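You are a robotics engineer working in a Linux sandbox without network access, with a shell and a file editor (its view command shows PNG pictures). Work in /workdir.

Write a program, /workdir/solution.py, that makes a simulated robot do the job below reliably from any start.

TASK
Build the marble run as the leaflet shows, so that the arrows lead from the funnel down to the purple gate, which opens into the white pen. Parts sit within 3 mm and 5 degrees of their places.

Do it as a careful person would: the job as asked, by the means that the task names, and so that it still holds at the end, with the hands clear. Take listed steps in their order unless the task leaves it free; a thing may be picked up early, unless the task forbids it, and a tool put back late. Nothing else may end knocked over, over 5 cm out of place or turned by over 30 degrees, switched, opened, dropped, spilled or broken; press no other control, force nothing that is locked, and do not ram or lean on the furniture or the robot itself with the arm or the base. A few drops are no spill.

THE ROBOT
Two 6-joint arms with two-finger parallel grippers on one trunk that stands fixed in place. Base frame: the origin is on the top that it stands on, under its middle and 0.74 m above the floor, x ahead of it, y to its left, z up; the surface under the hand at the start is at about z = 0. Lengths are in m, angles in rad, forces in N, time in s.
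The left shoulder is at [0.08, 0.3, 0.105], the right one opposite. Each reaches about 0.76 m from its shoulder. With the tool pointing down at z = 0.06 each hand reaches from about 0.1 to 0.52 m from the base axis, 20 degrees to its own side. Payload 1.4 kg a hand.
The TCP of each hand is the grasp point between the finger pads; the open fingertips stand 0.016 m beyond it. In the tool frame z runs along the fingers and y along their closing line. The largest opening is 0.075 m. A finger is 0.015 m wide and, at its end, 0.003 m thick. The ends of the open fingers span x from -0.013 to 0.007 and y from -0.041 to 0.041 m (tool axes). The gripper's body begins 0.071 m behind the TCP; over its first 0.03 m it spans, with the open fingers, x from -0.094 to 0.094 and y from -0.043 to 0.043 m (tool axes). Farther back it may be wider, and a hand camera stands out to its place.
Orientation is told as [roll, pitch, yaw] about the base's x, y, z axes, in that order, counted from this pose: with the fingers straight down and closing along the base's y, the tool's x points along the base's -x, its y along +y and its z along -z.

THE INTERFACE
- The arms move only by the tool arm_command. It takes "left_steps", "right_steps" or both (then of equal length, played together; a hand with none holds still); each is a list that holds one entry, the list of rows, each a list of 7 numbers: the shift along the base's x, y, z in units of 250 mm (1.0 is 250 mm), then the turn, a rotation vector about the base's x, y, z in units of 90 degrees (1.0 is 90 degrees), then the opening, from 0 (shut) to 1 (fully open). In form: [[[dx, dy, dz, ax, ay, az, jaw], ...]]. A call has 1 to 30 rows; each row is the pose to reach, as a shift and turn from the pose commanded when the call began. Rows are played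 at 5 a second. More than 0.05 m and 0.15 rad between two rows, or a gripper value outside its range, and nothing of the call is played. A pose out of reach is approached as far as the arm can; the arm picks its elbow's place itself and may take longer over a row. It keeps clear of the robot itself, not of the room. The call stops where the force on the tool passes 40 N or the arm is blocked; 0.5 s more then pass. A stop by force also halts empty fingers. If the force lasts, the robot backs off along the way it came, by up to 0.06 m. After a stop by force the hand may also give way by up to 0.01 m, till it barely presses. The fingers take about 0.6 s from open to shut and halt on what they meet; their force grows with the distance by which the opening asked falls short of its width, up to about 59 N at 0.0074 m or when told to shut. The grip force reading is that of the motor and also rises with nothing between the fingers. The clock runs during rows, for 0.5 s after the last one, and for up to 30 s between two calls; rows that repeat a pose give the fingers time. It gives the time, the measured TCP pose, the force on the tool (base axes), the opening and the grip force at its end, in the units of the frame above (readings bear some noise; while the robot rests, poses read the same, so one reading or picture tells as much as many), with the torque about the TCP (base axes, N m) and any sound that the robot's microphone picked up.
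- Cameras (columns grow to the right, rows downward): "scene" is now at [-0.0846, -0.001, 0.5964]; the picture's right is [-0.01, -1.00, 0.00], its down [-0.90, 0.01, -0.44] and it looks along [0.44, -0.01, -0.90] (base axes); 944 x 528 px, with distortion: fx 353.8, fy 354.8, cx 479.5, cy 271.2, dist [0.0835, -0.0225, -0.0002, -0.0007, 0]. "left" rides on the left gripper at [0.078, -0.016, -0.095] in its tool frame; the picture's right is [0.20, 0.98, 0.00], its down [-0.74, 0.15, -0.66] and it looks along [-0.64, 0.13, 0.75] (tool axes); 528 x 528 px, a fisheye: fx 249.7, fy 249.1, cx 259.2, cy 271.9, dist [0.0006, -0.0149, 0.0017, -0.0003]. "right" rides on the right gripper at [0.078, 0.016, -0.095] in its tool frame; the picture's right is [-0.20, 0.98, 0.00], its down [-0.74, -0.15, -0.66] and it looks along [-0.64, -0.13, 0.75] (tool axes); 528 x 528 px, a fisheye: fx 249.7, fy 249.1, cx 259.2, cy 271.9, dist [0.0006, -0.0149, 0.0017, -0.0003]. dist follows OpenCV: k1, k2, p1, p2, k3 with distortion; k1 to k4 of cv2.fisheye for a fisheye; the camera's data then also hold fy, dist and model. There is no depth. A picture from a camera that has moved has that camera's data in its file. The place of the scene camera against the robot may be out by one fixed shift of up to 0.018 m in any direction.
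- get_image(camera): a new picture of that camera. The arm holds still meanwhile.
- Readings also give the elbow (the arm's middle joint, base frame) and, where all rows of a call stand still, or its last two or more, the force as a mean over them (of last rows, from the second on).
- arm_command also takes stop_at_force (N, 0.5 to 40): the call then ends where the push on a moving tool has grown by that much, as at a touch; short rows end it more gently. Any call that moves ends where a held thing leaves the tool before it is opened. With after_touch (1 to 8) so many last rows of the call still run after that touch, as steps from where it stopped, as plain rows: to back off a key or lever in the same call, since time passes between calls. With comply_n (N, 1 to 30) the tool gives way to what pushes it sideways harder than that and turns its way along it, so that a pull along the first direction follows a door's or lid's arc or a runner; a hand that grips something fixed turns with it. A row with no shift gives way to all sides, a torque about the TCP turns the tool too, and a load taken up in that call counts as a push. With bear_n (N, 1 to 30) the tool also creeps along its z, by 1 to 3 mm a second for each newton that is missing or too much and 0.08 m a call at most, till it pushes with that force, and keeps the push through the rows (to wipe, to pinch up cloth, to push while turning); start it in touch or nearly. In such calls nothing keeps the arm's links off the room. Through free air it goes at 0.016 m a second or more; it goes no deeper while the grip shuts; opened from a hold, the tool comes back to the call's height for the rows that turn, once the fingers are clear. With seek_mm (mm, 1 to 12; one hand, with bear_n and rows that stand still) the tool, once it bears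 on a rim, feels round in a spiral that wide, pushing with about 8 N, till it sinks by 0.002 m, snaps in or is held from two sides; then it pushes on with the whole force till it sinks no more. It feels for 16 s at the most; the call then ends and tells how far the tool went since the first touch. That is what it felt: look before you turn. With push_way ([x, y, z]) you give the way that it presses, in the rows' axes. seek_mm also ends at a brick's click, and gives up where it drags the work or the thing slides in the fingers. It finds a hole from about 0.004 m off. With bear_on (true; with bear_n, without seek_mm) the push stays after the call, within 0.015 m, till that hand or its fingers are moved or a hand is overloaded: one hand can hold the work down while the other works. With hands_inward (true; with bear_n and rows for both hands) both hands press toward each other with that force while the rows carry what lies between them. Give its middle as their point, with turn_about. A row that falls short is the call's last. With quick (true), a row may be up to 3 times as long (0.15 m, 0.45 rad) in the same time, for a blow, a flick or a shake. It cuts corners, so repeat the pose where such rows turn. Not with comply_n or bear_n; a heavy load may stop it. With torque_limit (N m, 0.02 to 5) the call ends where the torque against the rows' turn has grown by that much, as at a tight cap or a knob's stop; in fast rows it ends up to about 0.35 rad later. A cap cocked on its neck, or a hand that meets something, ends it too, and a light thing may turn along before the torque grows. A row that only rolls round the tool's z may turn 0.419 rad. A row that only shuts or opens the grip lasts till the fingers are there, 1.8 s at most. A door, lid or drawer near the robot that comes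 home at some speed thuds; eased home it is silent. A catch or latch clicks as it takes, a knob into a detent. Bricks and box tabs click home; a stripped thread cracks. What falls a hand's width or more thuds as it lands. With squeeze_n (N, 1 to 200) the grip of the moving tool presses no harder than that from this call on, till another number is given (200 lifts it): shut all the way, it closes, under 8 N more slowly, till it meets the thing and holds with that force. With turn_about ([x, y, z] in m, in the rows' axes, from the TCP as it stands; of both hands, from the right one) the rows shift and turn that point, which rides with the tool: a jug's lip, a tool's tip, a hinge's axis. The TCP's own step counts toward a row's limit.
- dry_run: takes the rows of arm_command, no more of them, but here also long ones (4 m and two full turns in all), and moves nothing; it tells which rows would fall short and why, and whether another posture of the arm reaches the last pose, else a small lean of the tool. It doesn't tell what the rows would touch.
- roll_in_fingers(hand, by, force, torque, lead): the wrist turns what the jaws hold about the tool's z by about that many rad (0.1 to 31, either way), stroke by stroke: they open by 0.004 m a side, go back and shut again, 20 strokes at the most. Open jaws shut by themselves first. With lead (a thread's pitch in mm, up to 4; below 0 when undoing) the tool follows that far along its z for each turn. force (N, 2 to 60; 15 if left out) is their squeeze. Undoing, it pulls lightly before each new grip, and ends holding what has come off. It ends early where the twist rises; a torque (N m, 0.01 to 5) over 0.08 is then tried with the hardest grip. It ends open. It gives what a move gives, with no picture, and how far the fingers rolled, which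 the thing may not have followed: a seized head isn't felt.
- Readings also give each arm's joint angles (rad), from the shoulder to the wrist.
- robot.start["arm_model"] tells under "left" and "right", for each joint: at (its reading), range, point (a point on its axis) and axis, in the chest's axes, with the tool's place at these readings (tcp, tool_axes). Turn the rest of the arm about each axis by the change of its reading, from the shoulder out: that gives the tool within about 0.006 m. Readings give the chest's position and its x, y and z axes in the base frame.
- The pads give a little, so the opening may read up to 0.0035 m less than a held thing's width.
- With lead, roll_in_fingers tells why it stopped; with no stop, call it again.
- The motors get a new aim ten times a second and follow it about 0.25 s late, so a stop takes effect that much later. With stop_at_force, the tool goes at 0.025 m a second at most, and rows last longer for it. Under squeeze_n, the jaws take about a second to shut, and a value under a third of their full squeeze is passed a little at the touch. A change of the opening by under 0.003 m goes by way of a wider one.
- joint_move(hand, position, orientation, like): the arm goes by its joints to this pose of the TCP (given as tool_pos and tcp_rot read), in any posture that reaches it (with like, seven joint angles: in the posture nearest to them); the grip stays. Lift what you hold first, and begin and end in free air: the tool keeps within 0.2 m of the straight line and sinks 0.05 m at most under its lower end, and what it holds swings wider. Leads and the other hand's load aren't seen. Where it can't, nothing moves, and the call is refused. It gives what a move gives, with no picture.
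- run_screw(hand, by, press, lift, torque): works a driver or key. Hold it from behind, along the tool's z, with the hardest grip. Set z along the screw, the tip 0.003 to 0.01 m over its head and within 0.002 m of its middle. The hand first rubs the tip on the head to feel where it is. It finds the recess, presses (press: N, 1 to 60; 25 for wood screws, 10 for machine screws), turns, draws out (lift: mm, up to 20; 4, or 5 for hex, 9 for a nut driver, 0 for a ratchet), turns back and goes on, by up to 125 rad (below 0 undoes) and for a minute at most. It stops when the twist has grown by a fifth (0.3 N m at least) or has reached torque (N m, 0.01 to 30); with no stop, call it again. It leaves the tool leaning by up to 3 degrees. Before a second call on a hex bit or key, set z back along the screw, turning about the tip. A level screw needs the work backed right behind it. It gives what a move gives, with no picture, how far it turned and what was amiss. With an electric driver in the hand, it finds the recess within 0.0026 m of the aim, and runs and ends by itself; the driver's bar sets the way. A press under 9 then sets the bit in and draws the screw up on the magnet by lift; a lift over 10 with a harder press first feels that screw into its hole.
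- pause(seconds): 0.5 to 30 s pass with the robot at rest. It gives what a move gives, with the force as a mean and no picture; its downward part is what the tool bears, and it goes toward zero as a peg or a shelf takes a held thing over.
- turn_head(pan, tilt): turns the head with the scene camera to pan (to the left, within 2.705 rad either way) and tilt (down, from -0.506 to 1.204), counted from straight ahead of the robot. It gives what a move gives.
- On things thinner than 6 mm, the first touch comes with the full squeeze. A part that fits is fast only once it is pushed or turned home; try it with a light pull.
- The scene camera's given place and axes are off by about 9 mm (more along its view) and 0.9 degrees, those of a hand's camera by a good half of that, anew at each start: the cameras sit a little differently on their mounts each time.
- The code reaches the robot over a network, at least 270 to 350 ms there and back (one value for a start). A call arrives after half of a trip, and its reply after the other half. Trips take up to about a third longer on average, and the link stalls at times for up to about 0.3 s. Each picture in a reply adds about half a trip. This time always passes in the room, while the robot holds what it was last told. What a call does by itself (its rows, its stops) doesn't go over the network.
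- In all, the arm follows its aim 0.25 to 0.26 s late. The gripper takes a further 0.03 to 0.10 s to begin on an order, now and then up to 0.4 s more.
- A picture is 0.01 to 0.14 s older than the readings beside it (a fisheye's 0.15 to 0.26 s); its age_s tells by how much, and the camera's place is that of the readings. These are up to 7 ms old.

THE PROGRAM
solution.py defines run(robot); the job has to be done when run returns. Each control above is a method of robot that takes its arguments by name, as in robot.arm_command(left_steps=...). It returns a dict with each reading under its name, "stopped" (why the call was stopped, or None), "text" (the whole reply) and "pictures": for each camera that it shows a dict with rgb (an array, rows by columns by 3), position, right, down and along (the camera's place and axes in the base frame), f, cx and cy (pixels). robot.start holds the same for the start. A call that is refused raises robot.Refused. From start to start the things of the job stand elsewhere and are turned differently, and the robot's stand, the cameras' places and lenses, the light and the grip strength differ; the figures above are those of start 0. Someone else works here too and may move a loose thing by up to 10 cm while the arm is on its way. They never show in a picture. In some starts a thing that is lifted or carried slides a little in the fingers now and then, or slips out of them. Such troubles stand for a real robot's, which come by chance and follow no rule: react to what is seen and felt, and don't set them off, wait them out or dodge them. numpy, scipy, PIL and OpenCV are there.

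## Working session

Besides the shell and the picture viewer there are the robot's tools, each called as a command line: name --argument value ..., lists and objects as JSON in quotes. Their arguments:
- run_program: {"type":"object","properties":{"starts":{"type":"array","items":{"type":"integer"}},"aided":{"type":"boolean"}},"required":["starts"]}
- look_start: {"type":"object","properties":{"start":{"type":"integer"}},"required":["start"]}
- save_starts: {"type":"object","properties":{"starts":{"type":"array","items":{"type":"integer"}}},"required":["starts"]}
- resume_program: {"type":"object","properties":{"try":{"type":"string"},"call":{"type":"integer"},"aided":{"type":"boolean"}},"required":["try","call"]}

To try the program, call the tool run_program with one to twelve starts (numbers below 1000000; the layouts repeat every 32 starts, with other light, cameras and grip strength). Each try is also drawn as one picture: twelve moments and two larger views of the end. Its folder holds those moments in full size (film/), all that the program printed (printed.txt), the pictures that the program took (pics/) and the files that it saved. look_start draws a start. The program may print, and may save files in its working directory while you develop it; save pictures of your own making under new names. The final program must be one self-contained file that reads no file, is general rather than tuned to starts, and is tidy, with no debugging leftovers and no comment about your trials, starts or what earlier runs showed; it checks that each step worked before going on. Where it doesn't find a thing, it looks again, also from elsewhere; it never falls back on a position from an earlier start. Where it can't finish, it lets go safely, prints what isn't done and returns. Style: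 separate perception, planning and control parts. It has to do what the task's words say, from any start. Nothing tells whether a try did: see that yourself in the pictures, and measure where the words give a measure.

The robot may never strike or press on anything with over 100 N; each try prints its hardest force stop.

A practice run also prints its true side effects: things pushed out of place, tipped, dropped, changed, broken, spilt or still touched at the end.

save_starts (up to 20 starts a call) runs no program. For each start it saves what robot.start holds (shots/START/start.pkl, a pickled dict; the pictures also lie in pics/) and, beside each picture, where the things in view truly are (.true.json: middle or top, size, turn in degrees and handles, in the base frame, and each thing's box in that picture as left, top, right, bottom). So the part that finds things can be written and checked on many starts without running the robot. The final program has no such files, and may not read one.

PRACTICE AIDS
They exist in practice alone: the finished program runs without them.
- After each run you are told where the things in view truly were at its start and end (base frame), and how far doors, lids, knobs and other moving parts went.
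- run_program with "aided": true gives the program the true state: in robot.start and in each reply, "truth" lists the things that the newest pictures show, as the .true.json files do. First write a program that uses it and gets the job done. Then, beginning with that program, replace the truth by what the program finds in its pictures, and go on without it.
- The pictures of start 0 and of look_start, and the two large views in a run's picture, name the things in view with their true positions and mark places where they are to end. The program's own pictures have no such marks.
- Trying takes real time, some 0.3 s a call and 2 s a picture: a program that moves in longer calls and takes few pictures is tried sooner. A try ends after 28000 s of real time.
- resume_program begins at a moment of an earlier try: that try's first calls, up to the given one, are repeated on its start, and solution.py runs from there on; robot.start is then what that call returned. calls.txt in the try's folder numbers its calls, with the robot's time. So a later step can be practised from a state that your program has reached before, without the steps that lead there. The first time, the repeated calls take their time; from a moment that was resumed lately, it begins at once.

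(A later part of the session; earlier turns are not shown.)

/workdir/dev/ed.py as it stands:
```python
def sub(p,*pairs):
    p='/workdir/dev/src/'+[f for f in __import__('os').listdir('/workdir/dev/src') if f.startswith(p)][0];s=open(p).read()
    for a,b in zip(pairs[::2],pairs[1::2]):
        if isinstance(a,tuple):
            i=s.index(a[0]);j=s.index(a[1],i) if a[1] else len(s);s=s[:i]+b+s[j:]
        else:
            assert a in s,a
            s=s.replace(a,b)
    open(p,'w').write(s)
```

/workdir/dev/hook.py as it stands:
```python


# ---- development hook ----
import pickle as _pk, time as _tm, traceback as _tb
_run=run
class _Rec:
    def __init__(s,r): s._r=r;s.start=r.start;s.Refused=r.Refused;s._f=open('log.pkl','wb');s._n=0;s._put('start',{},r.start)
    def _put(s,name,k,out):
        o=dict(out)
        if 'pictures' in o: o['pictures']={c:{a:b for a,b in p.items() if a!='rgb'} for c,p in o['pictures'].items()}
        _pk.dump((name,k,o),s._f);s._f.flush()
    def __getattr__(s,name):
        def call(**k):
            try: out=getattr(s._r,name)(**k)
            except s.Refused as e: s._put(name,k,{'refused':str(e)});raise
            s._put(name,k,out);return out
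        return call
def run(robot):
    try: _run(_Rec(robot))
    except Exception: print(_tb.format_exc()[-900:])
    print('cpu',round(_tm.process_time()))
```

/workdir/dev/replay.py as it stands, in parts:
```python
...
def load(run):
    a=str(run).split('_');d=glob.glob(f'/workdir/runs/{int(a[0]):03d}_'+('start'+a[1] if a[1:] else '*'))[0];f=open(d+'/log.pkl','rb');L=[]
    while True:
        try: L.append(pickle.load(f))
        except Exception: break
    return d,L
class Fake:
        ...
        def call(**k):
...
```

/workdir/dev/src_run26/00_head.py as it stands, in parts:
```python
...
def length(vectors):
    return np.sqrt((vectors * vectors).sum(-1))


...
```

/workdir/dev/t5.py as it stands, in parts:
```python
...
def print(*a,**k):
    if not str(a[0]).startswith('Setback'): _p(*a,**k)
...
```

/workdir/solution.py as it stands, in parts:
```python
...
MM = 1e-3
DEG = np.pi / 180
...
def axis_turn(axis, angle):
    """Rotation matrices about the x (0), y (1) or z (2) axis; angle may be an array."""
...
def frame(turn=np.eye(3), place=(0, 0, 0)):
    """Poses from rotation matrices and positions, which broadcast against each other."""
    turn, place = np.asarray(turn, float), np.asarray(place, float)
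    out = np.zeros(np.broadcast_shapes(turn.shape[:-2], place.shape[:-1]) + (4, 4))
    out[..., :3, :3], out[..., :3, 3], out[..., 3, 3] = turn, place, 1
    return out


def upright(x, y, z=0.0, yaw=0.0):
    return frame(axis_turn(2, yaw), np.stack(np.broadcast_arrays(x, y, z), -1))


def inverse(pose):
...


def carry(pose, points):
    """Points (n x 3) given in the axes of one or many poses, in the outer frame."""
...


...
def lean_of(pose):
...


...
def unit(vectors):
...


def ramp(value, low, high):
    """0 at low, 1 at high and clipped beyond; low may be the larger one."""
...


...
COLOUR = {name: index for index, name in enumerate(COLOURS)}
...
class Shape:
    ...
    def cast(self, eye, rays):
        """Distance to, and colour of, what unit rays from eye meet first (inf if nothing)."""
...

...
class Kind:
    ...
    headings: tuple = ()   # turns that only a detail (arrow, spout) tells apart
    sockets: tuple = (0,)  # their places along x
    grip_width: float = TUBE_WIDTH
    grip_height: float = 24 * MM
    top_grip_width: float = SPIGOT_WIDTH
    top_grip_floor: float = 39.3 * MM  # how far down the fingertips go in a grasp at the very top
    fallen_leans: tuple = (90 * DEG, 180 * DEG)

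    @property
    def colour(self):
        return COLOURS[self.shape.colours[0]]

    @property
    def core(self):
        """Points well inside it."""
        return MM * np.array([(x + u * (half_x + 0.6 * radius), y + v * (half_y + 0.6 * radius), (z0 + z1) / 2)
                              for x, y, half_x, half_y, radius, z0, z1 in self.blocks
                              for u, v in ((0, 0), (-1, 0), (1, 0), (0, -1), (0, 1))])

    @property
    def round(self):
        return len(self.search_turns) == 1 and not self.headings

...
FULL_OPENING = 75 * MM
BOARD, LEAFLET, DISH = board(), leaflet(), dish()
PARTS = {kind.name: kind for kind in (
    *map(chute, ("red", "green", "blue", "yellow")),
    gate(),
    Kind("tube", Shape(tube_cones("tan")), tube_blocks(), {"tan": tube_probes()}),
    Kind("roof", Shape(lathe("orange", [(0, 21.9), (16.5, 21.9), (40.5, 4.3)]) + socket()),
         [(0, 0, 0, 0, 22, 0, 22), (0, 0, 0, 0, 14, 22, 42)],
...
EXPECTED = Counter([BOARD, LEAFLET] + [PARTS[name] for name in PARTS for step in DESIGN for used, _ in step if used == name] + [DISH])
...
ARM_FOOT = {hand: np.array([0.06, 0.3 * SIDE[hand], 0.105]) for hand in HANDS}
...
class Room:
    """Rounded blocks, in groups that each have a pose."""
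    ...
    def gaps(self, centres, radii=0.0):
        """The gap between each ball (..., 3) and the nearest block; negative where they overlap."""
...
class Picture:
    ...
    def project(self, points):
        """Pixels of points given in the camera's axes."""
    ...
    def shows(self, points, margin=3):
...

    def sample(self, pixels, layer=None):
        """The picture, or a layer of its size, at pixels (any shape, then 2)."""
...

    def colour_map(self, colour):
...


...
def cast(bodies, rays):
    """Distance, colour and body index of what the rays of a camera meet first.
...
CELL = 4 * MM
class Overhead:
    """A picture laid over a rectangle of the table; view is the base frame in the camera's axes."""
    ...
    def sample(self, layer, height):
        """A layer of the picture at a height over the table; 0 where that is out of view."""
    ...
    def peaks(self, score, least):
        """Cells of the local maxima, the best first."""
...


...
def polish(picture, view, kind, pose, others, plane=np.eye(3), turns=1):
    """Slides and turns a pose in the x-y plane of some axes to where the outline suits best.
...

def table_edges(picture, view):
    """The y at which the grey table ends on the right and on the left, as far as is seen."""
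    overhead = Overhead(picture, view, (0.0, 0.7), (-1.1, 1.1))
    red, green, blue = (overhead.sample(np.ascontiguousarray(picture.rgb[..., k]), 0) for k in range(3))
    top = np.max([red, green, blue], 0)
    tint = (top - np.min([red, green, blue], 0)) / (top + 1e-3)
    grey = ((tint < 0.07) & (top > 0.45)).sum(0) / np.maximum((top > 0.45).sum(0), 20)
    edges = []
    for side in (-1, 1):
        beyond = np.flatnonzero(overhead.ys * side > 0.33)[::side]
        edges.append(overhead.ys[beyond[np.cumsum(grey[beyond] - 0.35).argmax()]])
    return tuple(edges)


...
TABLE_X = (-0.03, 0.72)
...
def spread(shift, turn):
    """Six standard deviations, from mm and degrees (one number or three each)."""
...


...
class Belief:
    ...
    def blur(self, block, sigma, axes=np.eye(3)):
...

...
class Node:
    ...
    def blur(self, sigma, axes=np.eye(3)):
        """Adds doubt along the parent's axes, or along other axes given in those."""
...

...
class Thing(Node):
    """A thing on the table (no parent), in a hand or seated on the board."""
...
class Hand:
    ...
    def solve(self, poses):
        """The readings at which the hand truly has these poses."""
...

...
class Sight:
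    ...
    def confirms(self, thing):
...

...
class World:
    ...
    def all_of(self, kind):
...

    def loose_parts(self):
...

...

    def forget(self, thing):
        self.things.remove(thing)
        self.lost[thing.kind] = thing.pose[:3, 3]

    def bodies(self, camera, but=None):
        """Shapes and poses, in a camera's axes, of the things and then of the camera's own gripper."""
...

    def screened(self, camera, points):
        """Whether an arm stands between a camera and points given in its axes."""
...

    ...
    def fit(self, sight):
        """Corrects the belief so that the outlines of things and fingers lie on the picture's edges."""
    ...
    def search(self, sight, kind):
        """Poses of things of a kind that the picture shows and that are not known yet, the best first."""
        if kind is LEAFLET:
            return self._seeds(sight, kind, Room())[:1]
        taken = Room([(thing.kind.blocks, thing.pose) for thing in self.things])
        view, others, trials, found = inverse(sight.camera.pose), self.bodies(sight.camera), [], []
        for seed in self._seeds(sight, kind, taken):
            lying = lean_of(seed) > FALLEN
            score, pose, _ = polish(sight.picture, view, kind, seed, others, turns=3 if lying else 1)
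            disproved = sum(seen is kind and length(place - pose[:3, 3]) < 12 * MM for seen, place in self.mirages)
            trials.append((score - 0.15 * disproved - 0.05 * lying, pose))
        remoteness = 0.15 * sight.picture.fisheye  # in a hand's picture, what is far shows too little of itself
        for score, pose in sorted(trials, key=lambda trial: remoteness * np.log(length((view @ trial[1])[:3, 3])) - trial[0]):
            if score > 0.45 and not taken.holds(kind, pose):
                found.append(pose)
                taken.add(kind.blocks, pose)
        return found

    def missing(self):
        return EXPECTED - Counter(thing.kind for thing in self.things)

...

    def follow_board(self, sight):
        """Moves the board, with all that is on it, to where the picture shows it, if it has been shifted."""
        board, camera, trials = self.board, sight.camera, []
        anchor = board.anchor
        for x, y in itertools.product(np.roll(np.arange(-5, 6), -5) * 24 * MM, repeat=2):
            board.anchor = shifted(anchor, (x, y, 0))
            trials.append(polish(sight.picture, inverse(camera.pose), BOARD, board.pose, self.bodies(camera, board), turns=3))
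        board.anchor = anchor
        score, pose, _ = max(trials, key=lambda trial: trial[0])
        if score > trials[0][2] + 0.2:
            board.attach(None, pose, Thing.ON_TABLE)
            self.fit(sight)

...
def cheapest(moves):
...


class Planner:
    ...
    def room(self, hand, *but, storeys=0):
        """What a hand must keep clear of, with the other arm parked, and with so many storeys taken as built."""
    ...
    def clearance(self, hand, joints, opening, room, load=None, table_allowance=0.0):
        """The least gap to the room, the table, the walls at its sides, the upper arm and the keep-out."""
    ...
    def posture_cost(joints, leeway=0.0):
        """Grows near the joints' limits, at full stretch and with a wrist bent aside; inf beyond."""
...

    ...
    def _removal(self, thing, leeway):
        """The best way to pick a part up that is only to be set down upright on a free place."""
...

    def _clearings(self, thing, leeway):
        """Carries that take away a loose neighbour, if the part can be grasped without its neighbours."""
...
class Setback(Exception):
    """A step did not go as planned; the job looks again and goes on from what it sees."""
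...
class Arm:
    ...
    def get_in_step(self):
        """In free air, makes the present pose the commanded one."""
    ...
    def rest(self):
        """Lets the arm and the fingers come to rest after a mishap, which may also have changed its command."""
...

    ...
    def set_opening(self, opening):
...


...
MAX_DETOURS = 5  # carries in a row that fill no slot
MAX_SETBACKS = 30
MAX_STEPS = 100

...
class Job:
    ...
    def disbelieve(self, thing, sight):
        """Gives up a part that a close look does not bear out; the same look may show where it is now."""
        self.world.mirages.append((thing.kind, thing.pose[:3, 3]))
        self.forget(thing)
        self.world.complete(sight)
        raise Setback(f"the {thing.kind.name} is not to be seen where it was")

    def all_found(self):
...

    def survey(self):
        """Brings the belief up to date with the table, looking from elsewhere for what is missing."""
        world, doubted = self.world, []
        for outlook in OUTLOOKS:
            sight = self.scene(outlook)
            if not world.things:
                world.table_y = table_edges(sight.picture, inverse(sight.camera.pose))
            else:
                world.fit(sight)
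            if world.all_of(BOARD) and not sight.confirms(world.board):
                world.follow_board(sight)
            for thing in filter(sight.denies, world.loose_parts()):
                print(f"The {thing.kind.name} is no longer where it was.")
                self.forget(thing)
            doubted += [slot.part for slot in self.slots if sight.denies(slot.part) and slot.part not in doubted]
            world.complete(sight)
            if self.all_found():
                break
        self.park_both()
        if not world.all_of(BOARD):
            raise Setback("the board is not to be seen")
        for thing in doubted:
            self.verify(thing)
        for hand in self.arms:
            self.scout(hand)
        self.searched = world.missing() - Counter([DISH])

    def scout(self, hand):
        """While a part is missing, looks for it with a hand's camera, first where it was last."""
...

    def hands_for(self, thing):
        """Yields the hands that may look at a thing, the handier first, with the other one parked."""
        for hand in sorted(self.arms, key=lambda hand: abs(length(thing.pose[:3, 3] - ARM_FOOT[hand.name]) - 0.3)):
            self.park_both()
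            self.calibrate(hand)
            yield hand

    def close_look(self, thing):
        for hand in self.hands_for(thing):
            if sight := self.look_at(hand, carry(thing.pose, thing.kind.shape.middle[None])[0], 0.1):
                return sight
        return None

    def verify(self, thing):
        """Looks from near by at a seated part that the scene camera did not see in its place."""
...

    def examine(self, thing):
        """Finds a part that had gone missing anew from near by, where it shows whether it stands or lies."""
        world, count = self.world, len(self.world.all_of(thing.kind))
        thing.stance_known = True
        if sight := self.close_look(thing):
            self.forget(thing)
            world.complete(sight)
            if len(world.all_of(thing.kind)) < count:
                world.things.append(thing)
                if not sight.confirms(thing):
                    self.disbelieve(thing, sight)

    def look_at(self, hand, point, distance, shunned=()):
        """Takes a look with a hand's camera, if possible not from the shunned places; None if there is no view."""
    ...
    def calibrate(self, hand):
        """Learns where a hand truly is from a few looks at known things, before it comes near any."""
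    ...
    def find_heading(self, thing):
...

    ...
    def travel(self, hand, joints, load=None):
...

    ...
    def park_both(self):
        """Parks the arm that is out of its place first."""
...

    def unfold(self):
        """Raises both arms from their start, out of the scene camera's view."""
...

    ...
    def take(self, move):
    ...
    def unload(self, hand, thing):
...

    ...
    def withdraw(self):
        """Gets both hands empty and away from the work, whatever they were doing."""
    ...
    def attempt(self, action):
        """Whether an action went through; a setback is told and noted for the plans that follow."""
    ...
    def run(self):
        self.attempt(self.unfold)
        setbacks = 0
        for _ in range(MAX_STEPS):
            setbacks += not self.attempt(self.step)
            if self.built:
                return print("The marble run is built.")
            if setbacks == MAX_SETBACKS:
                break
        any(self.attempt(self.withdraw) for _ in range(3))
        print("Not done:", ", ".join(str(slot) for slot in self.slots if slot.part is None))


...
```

View /workdir/v/a.jpg

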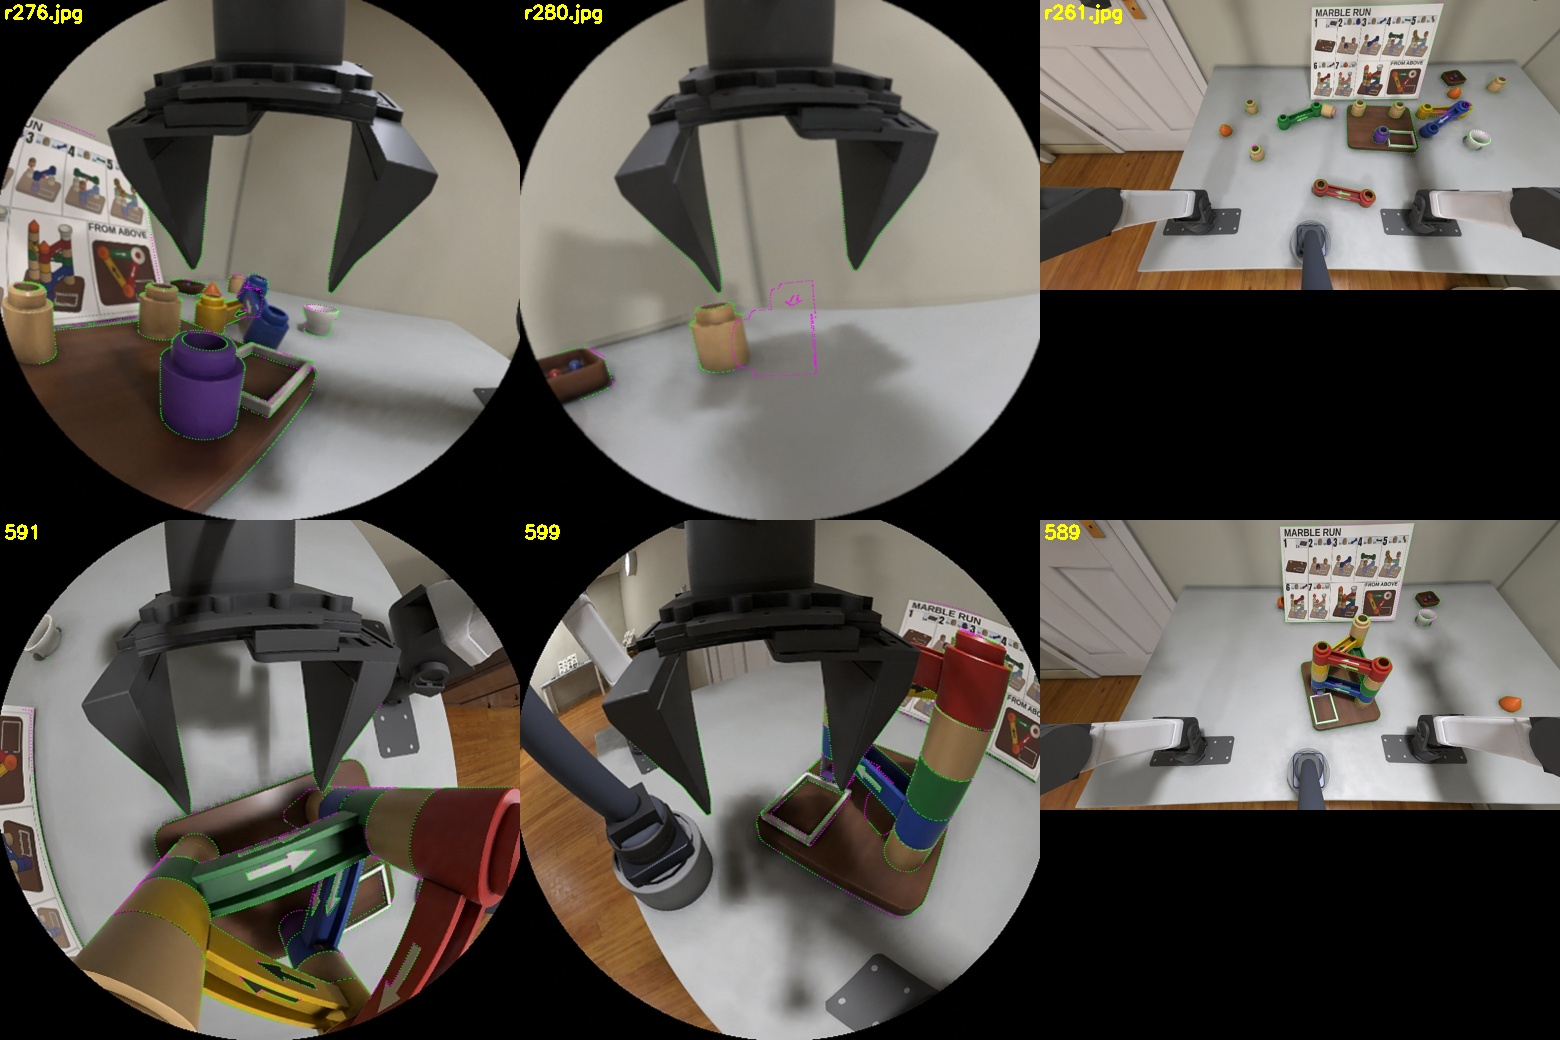

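```bash
cd /workdir/dev; cat > tw.py <<'E'
"""tw.py RUN name lo hi hand: widths, forces and truth per call"""
from replay import *
d,L=load(sys.argv[1]);h=sys.argv[5]
for i,(n,k,o) in enumerate(L):
    if not int(sys.argv[3])<=i<=int(sys.argv[4]) or n=='get_image': continue
    t=[t for t in o.get('truth') or [] if sys.argv[2] in t['name']]
    P=o.get(h+'_tool_pos')
    t=sorted(t,key=lambda t:length(np.array(t['centre'])-P))[:1]
    print(i,n[:3],len(k.get(h+'_steps',[[]])[0]),P,'w',o[h+'_grip_width'],o[h+'_grasp_force'],'F',o[h+'_force'],[(x['centre'],x['yaw'],x['tilt']) for x in t],(o['stopped'] or '')[:50],[l[:80] for l in o['text'].split('\n') if 'sound' in l or 'thud' in l] or '')
E
python3 tw.py 26_29 blue 238 246 right;python3 tw.py 26_29 green 335 346 right; python3 tw.py 26_29 green 361 374 right
```

```text
239 arm 2 [0.3935, -0.3376, 0.0863] w 0.0577 0.1 F [1.4, 0.1, 0.7] [([0.389, -0.326, 0.025], 96.0, 0)]  
240 arm 6 [0.3923, -0.3274, 0.0251] w 0.0577 0.0 F [-1.2, -0.4, 0.7] [([0.389, -0.326, 0.025], 96.0, 0)]  
241 arm 2 [0.3908, -0.3272, 0.0242] w 0.0577 0.1 F [1.8, -1.1, 0.1] [([0.389, -0.326, 0.025], 96.0, 0)]  
242 arm 1 [0.3905, -0.3271, 0.0242] w 0.0273 57.3 F [2.3, 0.5, 0.6] [([0.39, -0.326, 0.025], 96.0, 0)]  
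243 arm 5 [0.3899, -0.3277, 0.0767] w 0.0 41.9 F [0.5, -0.4, 0.1] [([0.388, -0.325, 0.025], 96.0, 0)] stopped in row 5 (right hand): the held thing left 
244 pau 0 [0.3899, -0.3277, 0.0768] w 0.0 42.0 F [0.3, -0.6, -0.3] [([0.388, -0.325, 0.025], 96.0, 0)]  
245 pau 0 [0.3899, -0.3277, 0.0768] w 0.0 42.2 F [0.1, 0.6, -1.1] [([0.388, -0.325, 0.025], 96.0, 0)]  
246 arm 21 [0.31, -0.2979, 0.593] w 0.0 41.8 F [0.7, -1.2, -0.6] [([0.388, -0.325, 0.025], 96.0, 0)]  
335 arm 2 [0.4652, -0.0105, 0.0733] w 0.0582 0.1 F [-2.2, -1.8, 0.5] [([0.459, 0.033, 0.025], -80.0, 0)]  
336 arm 6 [0.458, 0.0295, 0.0289] w 0.0582 0.0 F [-4.9, -2.7, 0.1] [([0.459, 0.033, 0.025], -80.0, 0)]  
337 arm 2 [0.4563, 0.0289, 0.0236] w 0.0582 0.0 F [-4.8, -3.3, -0.1] [([0.459, 0.033, 0.025], -80.0, 0)]  
338 arm 2 [0.4577, 0.0277, 0.0256] w 0.0582 0.0 F [-1.4, -0.6, -1.3] [([0.459, 0.033, 0.025], -80.0, 0)]  
339 arm 1 [0.4581, 0.0278, 0.0258] w 0.0272 57.9 F [-4.3, -1.1, 0.3] [([0.458, 0.032, 0.025], -80.0, 0)]  
340 arm 5 [0.4586, 0.0262, 0.0746] w 0.0002 40.2 F [-1.5, -0.1, -1.9] [([0.448, 0.029, 0.025], -76.0, 0)]  
342 pau 0 [0.4588, 0.026, 0.0746] w 0.0002 40.7 F [-1.1, 0.4, -0.2] [([0.448, 0.029, 0.025], -76.0, 0)]  
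343 pau 0 [0.4588, 0.026, 0.0747] w 0.0002 40.4 F [0.4, 1.1, 0.5] [([0.448, 0.029, 0.025], -76.0, 0)]  
344 arm 23 [0.4589, 0.0258, 0.0748] w 0.0002 40.6 F [-0.1, -0.5, 0.3] [([0.448, 0.029, 0.025], -76.0, 0)] stopped in row 1 (right hand): the held thing left 
345 pau 0 [0.4588, 0.0258, 0.0748] w 0.0002 40.9 F [-0.6, 0.0, 1.1] [([0.448, 0.029, 0.025], -76.0, 0)]  
346 pau 0 [0.4588, 0.0258, 0.0748] w 0.0002 40.3 F [-0.2, -0.6, 0.0] [([0.448, 0.029, 0.025], -76.0, 0)]  
362 arm 6 [0.4481, 0.0265, 0.0295] w 0.0585 0.2 F [-0.2, -0.8, 0.4] [([0.448, 0.029, 0.025], -76.0, 0)]  
363 arm 2 [0.4475, 0.0262, 0.0266] w 0.0585 0.1 F [-2.2, -1.5, 0.3] [([0.448, 0.029, 0.025], -76.0, 0)]  
364 arm 1 [0.447, 0.0262, 0.0255] w 0.0274 58.1 F [-2.9, -1.7, 0.9] [([0.448, 0.029, 0.025], -76.0, 0)]  
365 arm 5 [0.4458, 0.0228, 0.0696] w 0.027 58.0 F [-2.7, -1.4, -1.9] [([0.445, 0.027, 0.05], -76.0, 0)]  
367 pau 0 [0.4459, 0.0228, 0.0698] w 0.027 58.0 F [-1.3, -0.9, -1.6] [([0.446, 0.027, 0.05], -76.0, 0)]  
368 pau 0 [0.446, 0.0229, 0.0699] w 0.027 57.9 F [-1.3, -0.6, -2.4] [([0.446, 0.027, 0.05], -76.0, 0)]  
369 arm 16 [0.3869, -0.2746, 0.0805] w 0.027 58.0 F [1.7, 0.7, -0.3] [([0.387, -0.274, 0.066], -180.0, 1)]  
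371 arm 4 [0.3877, -0.2763, 0.0412] w 0.027 58.2 F [0.3, -0.2, 1.1] [([0.388, -0.276, 0.027], 180.0, 1)]  
372 arm 2 [0.3869, -0.2759, 0.0408] w 0.027 58.1 F [2.9, 1.0, -1.0] [([0.387, -0.275, 0.026], 179.0, 1)]  
373 arm 2 [0.3877, -0.2775, 0.0419] w 0.027 58.0 F [0.5, 0.6, -2.6] [([0.388, -0.277, 0.027], 179.0, 1)]  
374 arm 4 [0.3885, -0.2771, 0.0382] w 0.027 57.6 F [-1.9, 0.0, 7.0] [([0.389, -0.277, 0.025], 179.0, 0)]  
```

```bash
cd /workdir/dev; cat src/00_head.py src/10_shape.py
```

```text
"""Builds the marble run of the leaflet with two soft arms and three cameras.

The file has five parts: geometry and models (the kit, the arms), perception (fits those models
to pictures), planning (grasps, hand-overs, paths), control (arm motion) and the job itself.
Lengths are in m and angles in rad; poses are 4 x 4 matrices in the base frame.
"""
import itertools
from collections import Counter
from dataclasses import dataclass, field

import cv2
import numpy as np
from scipy.sparse.csgraph import dijkstra
from scipy.spatial import ConvexHull
from scipy.spatial.transform import Rotation

MM = 1e-3
DEG = np.pi / 180
UP = np.array([0.0, 0.0, 1.0])
HANDS = ("left", "right")
SIDE = {"left": 1.0, "right": -1.0}


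# ======================================================================================
# Geometry
# ======================================================================================

def axis_turn(axis, angle):
    """Rotation matrices about the x (0), y (1) or z (2) axis; angle may be an array."""
    angle = np.asarray(angle, float)
    i, j = (axis + 1) % 3, (axis + 2) % 3
    out = np.zeros(angle.shape + (3, 3))
    out[..., axis, axis] = 1
    out[..., i, i] = out[..., j, j] = np.cos(angle)
    out[..., j, i] = np.sin(angle)
    out[..., i, j] = -out[..., j, i]
    return out


def frame(turn=np.eye(3), place=(0, 0, 0)):
    """Poses from rotation matrices and positions, which broadcast against each other."""
    turn, place = np.asarray(turn, float), np.asarray(place, float)
    out = np.zeros(np.broadcast_shapes(turn.shape[:-2], place.shape[:-1]) + (4, 4))
    out[..., :3, :3], out[..., :3, 3], out[..., 3, 3] = turn, place, 1
    return out


def upright(x, y, z=0.0, yaw=0.0):
    return frame(axis_turn(2, yaw), np.stack(np.broadcast_arrays(x, y, z), -1))


def inverse(pose):
    turn = np.swapaxes(pose[..., :3, :3], -1, -2)
    return frame(turn, -(turn @ pose[..., :3, 3:])[..., 0])


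def carry(pose, points):
    """Points (n x 3) given in the axes of one or many poses, in the outer frame."""
    return points @ np.swapaxes(pose[..., :3, :3], -1, -2) + pose[..., None, :3, 3]


def shifted(pose, shift):
    return frame(pose[..., :3, :3], pose[..., :3, 3] + shift)


def twist_pose(twist):
    """The pose of a shift and a rotation vector, given as six numbers."""
    return frame(Rotation.from_rotvec(twist[3:]).as_matrix(), twist[:3])


def pose_twist(pose):
    return np.r_[pose[:3, 3], Rotation.from_matrix(pose[:3, :3]).as_rotvec()]


def pose_step(start, end):
    """Shift and rotation vector, in base axes, that lead from one pose to another."""
    return np.r_[end[:3, 3] - start[:3, 3], Rotation.from_matrix(end[:3, :3] @ start[:3, :3].T).as_rotvec()]


def stepped(pose, step):
    return frame(Rotation.from_rotvec(step[3:]).as_matrix() @ pose[:3, :3], pose[:3, 3] + step[:3])


def yaw_of(pose):
    return np.arctan2(pose[..., 1, 0], pose[..., 0, 0])


def lean_of(pose):
    return np.arccos(np.clip(pose[..., 2, 2], -1, 1))


def wrap(angle):
    return (angle + np.pi) % (2 * np.pi) - np.pi


def length(vectors):
    return np.sqrt((vectors * vectors).sum(-1))


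def unit(vectors):
    return vectors / np.maximum(length(vectors), 1e-12)[..., None]


def ramp(value, low, high):
    """0 at low, 1 at high and clipped beyond; low may be the larger one."""
    return np.clip((value - low) / (high - low), 0, 1)


# ======================================================================================
# Models: shapes
# ======================================================================================

COLOURS = ("none", "red", "orange", "brown", "tan", "yellow", "green", "blue", "purple",
           "white", "cream", "black", "hole")
COLOUR = {name: index for index, name in enumerate(COLOURS)}
INK = COLOUR["white"], COLOUR["black"]
EDGE_SPACING = 1.5 * MM


class Shape:
    """A union of upright truncated cones and convex hulls, each of one colour.

    cones: (colour, x, y, z0, z1, r0, r1); hulls: (colour, corners).
    """

    def __init__(self, cones=(), hulls=()):
        self.cones = np.array([cone[1:] for cone in cones], float).reshape(-1, 6)
        self.colours = np.array([COLOUR[solid[0]] for solid in (*cones, *hulls)])
        rings = sorted({(x, y, z, r) for x, y, z0, z1, r0, r1 in self.cones for z, r in ((z0, r0), (z1, r1))})
        edges = [self._ring(*ring) for ring in rings]
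        self.planes = []
        for _, corners in hulls:
            planes, creases = self._hull(np.array(corners, float))
            self.planes.append(planes)
            edges += [self._line(*crease) for crease in creases]
        self.points, self.tangents = (np.concatenate(column) for column in zip(*edges))
        self.middle = (self.points.min(0) + self.points.max(0)) / 2
        self.reach = length(self.points - self.middle).max() + MM

    @staticmethod
    def _ring(x, y, z, radius):
        angle = np.linspace(0, 2 * np.pi, max(6, int(2 * np.pi * radius / EDGE_SPACING)), endpoint=False)
        cos, sin, zero = np.cos(angle), np.sin(angle), 0 * angle
        return np.c_[x + radius * cos, y + radius * sin, z + zero], np.c_[-sin, cos, zero]

    @staticmethod
    def _line(start, end):
        count = max(1, int(length(end - start) / EDGE_SPACING))
        along = (np.arange(count)[:, None] + 0.5) / count
        return start + along * (end - start), np.tile(unit(end - start), (count, 1))

    @staticmethod
    def _hull(corners):
        hull = ConvexHull(corners)
        creases = [corners[np.delete(face, k)] for i, face in enumerate(hull.simplices)
                   for k, j in enumerate(hull.neighbors[i])
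                   if i < j and hull.equations[i, :3] @ hull.equations[j, :3] < 0.9999]
        return np.unique(hull.equations.round(8), axis=0), creases

    def edges(self, eye):
        """Points and tangents of all edges, with the cones' flanks as seen from eye."""
        edges = [(self.points, self.tangents)]
        for x, y, z0, z1, r0, r1 in self.cones:
            cos = (r0 + (r1 - r0) * (eye[2] - z0) / (z1 - z0)) / max(np.hypot(eye[0] - x, eye[1] - y), 1e-6)
            if abs(cos) < 1 and z1 - z0 > MM:
                for angle in np.arctan2(eye[1] - y, eye[0] - x) + np.arccos(cos) * np.array([-1, 1]):
                    out = np.array([np.cos(angle), np.sin(angle), 0])
                    edges.append(self._line(np.array([x, y, z0]) + r0 * out, np.array([x, y, z1]) + r1 * out))
        return (np.concatenate(column) for column in zip(*edges))

    def cast(self, eye, rays):
        """Distance to, and colour of, what unit rays from eye meet first (inf if nothing)."""
        with np.errstate(divide="ignore", invalid="ignore"):
            hits = np.column_stack([self._cast_cones(eye, rays)]
                                   + [self._cast_hull(planes, eye, rays) for planes in self.planes])
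        return hits.min(1), self.colours[hits.argmin(1)]

    def _cast_cones(self, eye, rays):
        x, y, z0, z1, r0, r1 = self.cones.T
        ex, ey, (dx, dy, dz) = eye[0] - x, eye[1] - y, rays.T[:, :, None]
        slope = (r1 - r0) / (z1 - z0)
        radius = r0 + slope * (eye[2] - z0)
        a = dx * dx + dy * dy - (slope * dz) ** 2
        b = ex * dx + ey * dy - radius * slope * dz
        root = np.sqrt(b * b - a * (ex * ex + ey * ey - radius * radius))
        first = np.full(a.shape, np.inf)
        for t in ((-b - root) / a, (-b + root) / a):
            z = eye[2] + t * dz
            first = np.where((t > 0) & (t < first) & (z >= z0) & (z <= z1), t, first)
        for z, r in ((z0, r0), (z1, r1)):
            t = (z - eye[2]) / dz
            first = np.where((t > 0) & (t < first) & ((ex + t * dx) ** 2 + (ey + t * dy) ** 2 <= r * r), t, first)
        return first

    @staticmethod
    def _cast_hull(planes, eye, rays):
        rate = rays @ planes[:, :3].T + 1e-12
        t = -(planes[:, :3] @ eye + planes[:, 3]) / rate
        enter, leave = np.where(rate < 0, t, -np.inf).max(1), np.where(rate > 0, t, np.inf).min(1)
        return np.where((enter < leave) & (enter > 0), enter, np.inf)


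def box(colour, xs, ys, zs):
    return colour, np.array(list(itertools.product(xs, ys, zs))) * MM


def lathe(colour, profile, x=0.0, y=0.0):
    """Cones of a turned body; profile lists (height, radius) upward, in mm."""
    return [(colour, *(MM * np.array([x, y, z0, z1, r0, r1])))
            for (z0, r0), (z1, r1) in zip(profile, profile[1:]) if z1 > z0]
```

```bash
cd /workdir/dev; python3 - <<'E'
from ed import sub
sub('00','from scipy.sparse.csgraph import dijkstra','from scipy import ndimage\nfrom scipy.sparse.csgraph import dijkstra',
('def twist_pose','def pose_step'),'')
sub('10','''    def _cast_cones(self''','''    def surface(self):
        """Points spread over it, just under its skin."""
        random, found = np.random.default_rng(0), []
        for eye in self.middle + 2 * self.reach * unit(random.normal(size=(24, 3))):
            rays = unit(random.uniform(self.points.min(0), self.points.max(0), (8, 3)) - eye)
            depth = self.cast(eye, rays)[0] + MM
            found += list(eye + depth[depth < np.inf, None] * rays[depth < np.inf])
        return np.array(found)

    def _cast_cones(self''')
sub('33','''def table_edges(''','''class Carving:
    """The room near a point that a part may take, going by the pictures that show its colour there."""
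    UNSEEN = 0.8  # the worth of a cell that a picture tells nothing of

    def __init__(self, kind, point, taken):
        reach = kind.shape.reach + 50 * MM
        low = np.maximum(point - reach, [-1, -2, 0])
        self.kind, self.point = kind, point
        self.cells = np.stack(np.meshgrid(*map(np.arange, low, point + reach, [CELL] * 3), indexing="ij"), -1)
        self.fill = 1.0 * (taken.gaps(self.cells) > -CELL)

    def carve(self, picture, view, unseen):
        """Takes in a picture; unseen tells for points in the camera's axes if they can't be told from other things."""
        left = self.fill > 0.1
        points = carry(view, self.cells[left])
        blind = ~picture.shows(points) | unseen(points)
        layer = cv2.morphologyEx(picture.colour_map(self.kind.colour), cv2.MORPH_CLOSE, np.ones((7, 7)))
        self.fill[left] *= np.where(blind, self.UNSEEN, ramp(picture.sample(picture.project(points), layer), 0.0, 0.6))

    def poses(self):
        """Poses at which the part lies well within what is left, and how well."""
        shape, random = self.kind.shape, np.random.default_rng(0)
        fill, skin = ndimage.gaussian_filter(self.fill, 0.7), shape.surface() - shape.middle

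        def rate(poses):
            places = (carry(poses, skin) - self.cells[0, 0, 0]) / CELL
            return ndimage.map_coordinates(fill, np.moveaxis(places, -1, 0), order=1).mean(-1)

        thick = ndimage.gaussian_filter(self.fill, 2.0)
        labels = ndimage.label(thick >= 0.45 * thick.max())[0]
        middle = self.cells[labels == labels.flat[thick.argmax()]].mean(0)
        poses = frame(Rotation.random(3000, random_state=0).as_matrix(), middle)
        poses = poses[np.argsort(-rate(poses))[:200:5]]
        for size in np.geomspace(8 * MM, MM, 14):
            steps = size * random.normal(size=(50, 6))
            steps[0] = 0
            trials = poses[:, None] @ frame(Rotation.from_rotvec(steps[:, 3:] / shape.reach).as_matrix(), steps[:, :3])
            poses = trials[np.arange(len(poses)), rate(trials).argmax(1)]
        return poses @ frame(place=-shape.middle), rate(poses)


def table_edges(''')
sub('36','''    def follow_board(self''','''    def _lookalike(self, sight, kind, points):
        """For points in the camera's axes: how far off a known thing is that way, and if it has the kind's colour."""
        depth, colour, owner = cast(self.bodies(sight.camera), unit(points))
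        gaudy = [index for index, thing in enumerate(self.things) if thing.kind in (LEAFLET, DISH)]
        return depth, (colour == COLOUR[kind.colour]) | np.isin(owner, gaudy)

    def traces(self, sight, kind):
        """Strength and place of each patch of a part's colour that no known thing accounts for."""
        picture, view = sight.picture, inverse(sight.camera.pose)
        overhead, eye = Overhead(picture, view, TABLE_X, self.table_y), sight.camera.pose[:3, 3]
        cells = np.stack(np.broadcast_arrays(overhead.xs[:, None], overhead.ys, 20 * MM), -1)
        depth, alike = (values.reshape(cells.shape[:2]) for values in self._lookalike(sight, kind, carry(view, cells.reshape(-1, 3))))
        tinted = picture.colour_map(kind.colour) * ramp(picture.rgb.max(-1), 0.2, 0.6)
        patches = cv2.blur(overhead.sample(tinted, 20 * MM) * ~ndimage.binary_dilation(alike), (7, 7))
        return [(patches[i, j], eye + unit(cells[i, j] - eye) * min(length(cells[i, j] - eye), depth[i, j] - 20 * MM))
                for i, j in overhead.peaks(patches, 0.2)]

    def carving(self, kind, point):
        return Carving(kind, point, self.taken())

    def carve(self, sight, carving):
        def unseen(points):
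            depth, alike = self._lookalike(sight, carving.kind, points)
            return alike | (depth < length(points)) | self.screened(sight.camera, points)

        carving.carve(sight.picture, inverse(sight.camera.pose), unseen)

    def adopt(self, sight, carving):
        """Adds the part at the pose that suits both a carving and a picture's edges; whether there is one."""
        kind, camera, trials = carving.kind, sight.camera, []
        for pose, fill in zip(*carving.poses()):
            score, pose, _ = polish(sight.picture, inverse(camera.pose), kind, pose, self.bodies(camera), camera.pose[:3, :3])
            trials.append((score + 2 * fill, pose))
        thing = Thing(self.belief, kind, max(trials, key=lambda trial: trial[0])[1], camera)
        thing.blur(spread(3, 5))
        self.things.append(thing)
        if not self.fit(sight).confirms(thing):
            self.things.pop()
        return thing in self.things

    def follow_board(self''',
'''        taken = Room([(thing.kind.blocks, thing.pose) for thing in self.things])
        view, others''','''        taken = self.taken()
        view, others''',
'''    def forget(self, thing):''','''    def taken(self):
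        return Room([(thing.kind.blocks, thing.pose) for thing in self.things])

    def forget(self, thing):''')
sub('70',
'''        world, doubted = self.world, []
''','''        world, doubted, traces = self.world, [], []
''',
'''            if self.all_found():
                break
        self.park_both()
''','''            if self.all_found():
                break
            traces += [(strength, kind, point) for kind in world.missing() if kind in world.lost and kind.probes
                       for strength, point in world.traces(sight, kind)]
        self.park_both()
''',
'''            self.verify(thing)
        for hand in self.arms:
''','''            self.verify(thing)
        for _, kind, point in sorted(traces, key=lambda trace: -trace[0])[:12]:
            if kind in world.missing() and not world.disproved(kind, point, 30 * MM):
                self.hunt(kind, point)
        for hand in self.arms:
''',
'''    def hands_for(self, thing):
        """Yields the hands that may look at a thing, the handier first, with the other one parked."""
        for hand in sorted(self.arms, key=lambda hand: abs(length(thing.pose[:3, 3] - ARM_FOOT[hand.name]) - 0.3)):
''','''    def hunt(self, kind, point):
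        """Looks from several sides at a place where a part may lie in any way at all; whether it is there."""
        carving, found = self.world.carving(kind, point), False
        for hand in self.hands_for(point):
            earlier = []
            while len(earlier) < 3 and (sight := self.look_at(hand, point, 0.12, earlier)):
                earlier.append(hand.camera.pose[:3, 3])
                self.world.carve(sight, carving)
            found = len(earlier) == 3 and self.world.adopt(sight, carving)
            if found:
                self.look_at(hand, self.world.things[-1].middle, 0.1, earlier[-1:])
                break
        self.world.mirages += [] if found else [(kind, point)]
        self.park_both()
        return found

    def hands_for(self, point):
        """Yields the hands that may look at a point, the handier first, with the other one parked."""
        for hand in sorted(self.arms, key=lambda hand: abs(length(point - ARM_FOOT[hand.name]) - 0.3)):
''',
'''        for hand in self.hands_for(thing):
            if sight := self.look_at(hand, carry(thing.pose, thing.kind.shape.middle[None])[0], 0.1):''',
'''        for hand in self.hands_for(thing.middle):
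            if sight := self.look_at(hand, thing.middle, 0.1):''',
'''        for hand in self.hands_for(thing):
            self.inspect''','''        for hand in self.hands_for(thing.middle):
            self.inspect''',
'''            if len(world.all_of(thing.kind)) < count:
                world.things.append(thing)
                if not sight.confirms(thing):
                    self.disbelieve(thing, sight)
''','''            if len(world.all_of(thing.kind)) == count:
                return
            if sight.confirms(thing):
                world.things.append(thing)
            elif not (thing.kind.probes and self.hunt(thing.kind, thing.middle)):
                world.mirages.append((thing.kind, thing.middle))
                raise Setback(f"the {thing.kind.name} is not to be seen where it seemed to be")
''',
"self.world.mirages.append((thing.kind, thing.pose[:3, 3]))","self.world.mirages.append((thing.kind, thing.middle))",
'''        setbacks = 0
        for _ in range(MAX_STEPS):
            setbacks += not self.attempt(self.step)
''','''        setbacks = 0
        for _ in range(MAX_STEPS):
            setbacks = 0 if self.attempt(self.step) else setbacks + 1
''',
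'MAX_SETBACKS = 30\nMAX_STEPS = 100','MAX_SETBACKS = 10  # in a row\nMAX_STEPS = 120')
sub('36','''    @property
    def fallen(self):''','''    @property
    def middle(self):
        return carry(self.pose, self.kind.shape.middle[None])[0]

    @property
    def fallen(self):''',
'''            disproved = sum(seen is kind and length(place - pose[:3, 3]) < 12 * MM for seen, place in self.mirages)
''','''            disproved = self.disproved(kind, carry(pose, kind.shape.middle[None])[0], 12 * MM)
''',
'''    def missing(self):''','''    def disproved(self, kind, point, within):
        """How often a part of that kind was looked for in vain near a point."""
        return sum(seen is kind and length(place - point) < within for seen, place in self.mirages)

    def missing(self):''')
E
grep -n "twist_pose\|pose_twist" src/*.py
cat > t18.py <<'E'
"""t18.py RUN kind call... : carve from the looks of a recorded run at these calls (old src)"""
from replay import *
E
cat > exp_hunt.py <<'E'

def _truth(robot,thing_kind,near):
    T=[x for x in robot.get_image(camera='scene')['truth'] if x['name'].split()[-1]==thing_kind.name.split()[-1] and ('chute' not in x['name'] or x['name']==thing_kind.name)]
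    return min(T,key=lambda x:length(np.array(x['centre'])-near),default=None)
def _run(robot):
    job=Job(robot);job.unfold();w=job.world;job.survey();p=job.planner
    rng=np.random.default_rng(int(abs(robot.start['left_tool_pos'][2])*1e4))
    for name in rng.permutation(['tube','gate','red chute','roof','tube','blue chute','roof','green chute','yellow chute','funnel'])[:8]:
        kind=PARTS[name]
        if w.missing()-Counter([DISH]): print('missing',[k.name for k in w.missing()])
        def drop():
            job.withdraw();job.survey()
            m=cheapest(p._removal(t,0) for t in w.all_of(kind) if t.stance_known)
            if m is None: raise Setback('no take')
            job.calibrate(m.hand);m.thing.heading_known or job.find_heading(m.thing);job.park_both()
            m=p._removal(m.thing,0);job.calibrate(m.hand);job.take(m);hand,thing=m.hand,m.thing;arm=job.arms[hand];P=hand.pose
            for _ in range(3000):
                o=rng.choice([w.board]*4+w.loose_parts());R=Rotation.from_rotvec(unit(rng.normal(size=3)*[1,1,0])*rng.uniform(0,1.3)).as_matrix()
                A=frame(axis_turn(2,rng.uniform(-1,1))@R@P[:3,:3],o.middle*[1,1,0]+rng.normal(size=3)*[.04,.04,0]*(1+(o is w.board))+[0,0,rng.uniform(.09,.13)]);q=hand.solve(A)
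                if A[0,3]<.45 and np.isfinite(p.posture_cost(q,0)) and p.clearance(hand,q,.075,p.room(hand,thing),thing)>.015 and lean_of(A)<1.2: break
            job.travel(hand,q,thing);arm.set_opening(FULL_OPENING);arm.rest();arm.get_in_step();arm.set_opening(0.0);out.append(thing.middle)
        out=[]
        if not job.attempt(drop): continue
        job.searched=None;old=[t for t in w.things if not isinstance(t.parent,Hand)];job.withdraw();x=_truth(robot,kind,out[0]);n0=robot._n if 0 else 0
        print('DROP',name,x and (x['centre'],x['tilt']),'t',round(job.arms[w.hands['left']].readings['time']))
        def recover():
            job.withdraw();job.survey()
            for t in w.loose_parts():
                if not t.stance_known: return job.examine(t)
            new=[t for t in w.loose_parts() if t not in old and (t.fallen or t.pose[2,3]>.003)]
            if kind in w.missing(): raise Setback('not found')
            if not new: out.append(1);return
            t=new[0]
            if not t.heading_known: return job.find_heading(t)
            print('  believes',t.kind.name,t.middle.round(3),round(lean_of(t.pose)/DEG))
            m=cheapest([p._removal(t,0)]) or cheapest([p._removal(t,.8)]) or cheapest(p._clearings(t,.8))
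            if m is None: raise Setback('no grasp')
            if m.hand not in job.calibrated: return job.calibrate(m.hand)
            job.take(m);job.unload(m.hand,m.thing)
        bad=0
        for _ in range(12):
            bad+=not job.attempt(recover)
            if len(out)>1 or bad>3: break
        job.attempt(job.withdraw)
        print('  ok' if len(out)>1 else '  FAILED',[(x['name'][-6:],x['centre'],x['tilt']) for x in robot.get_image(camera='scene')['truth'] if x['tilt']>3 and 'leaflet' not in x['name'] and x['name']!='marble'])
        if kind in w.missing(): EXPECTED[kind]-=1
_hunt=Job.hunt
def _h2(self,kind,point):
    r=_hunt(self,kind,point);print('  hunt',kind.name,point.round(3),r);return r
Job.hunt=_h2
run=_run
E
cat src/*.py exp_hunt.py hook.py > ../solution.py; rm -rf src_run27; cp -r src src_run27
cat > t18.py <<'E'
from lib import *
for k in PARTS.values(): print(k.name,k.shape.surface().shape)
c=Carving(PARTS['red chute'],np.array([.3,.1,.03]),Room());print(c.cells.shape)
T=upright(.31,.1,.01,.5)@frame(axis_turn(1,-.3));c.fill=1.*(Room([(c.kind.blocks,T)]).gaps(c.cells)<0.001)
t=time.time();P,f=c.poses();print(time.time()-t,f.round(2),(inverse(T)@P[f.argmax()]).round(3))
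E
python3 t18.py
```

```text
red chute (165, 3)
green chute (165, 3)
blue chute (165, 3)
yellow chute (165, 3)
gate (159, 3)
tube (177, 3)
roof (144, 3)
funnel (166, 3)
(72, 72, 44, 3)
0.3286263942718506 [0.65 0.66 0.6  0.63 0.59 0.64 0.64 0.64 0.53 0.61 0.53 0.58 0.55 0.59 0.65 0.61 0.65 0.58 0.54 0.64 0.61 0.55 0.59 0.52 0.53 0.61 0.6  0.66 0.64 0.59 0.64 0.58 0.56
 0.52 0.53 0.65 0.55 0.55 0.6  0.53] [[ 1.   -0.01 -0.04  0.  ]
 [ 0.01  0.99  0.16 -0.  ]
 [ 0.04 -0.16  0.99 -0.  ]
 [ 0.    0.    0.    1.  ]]
```

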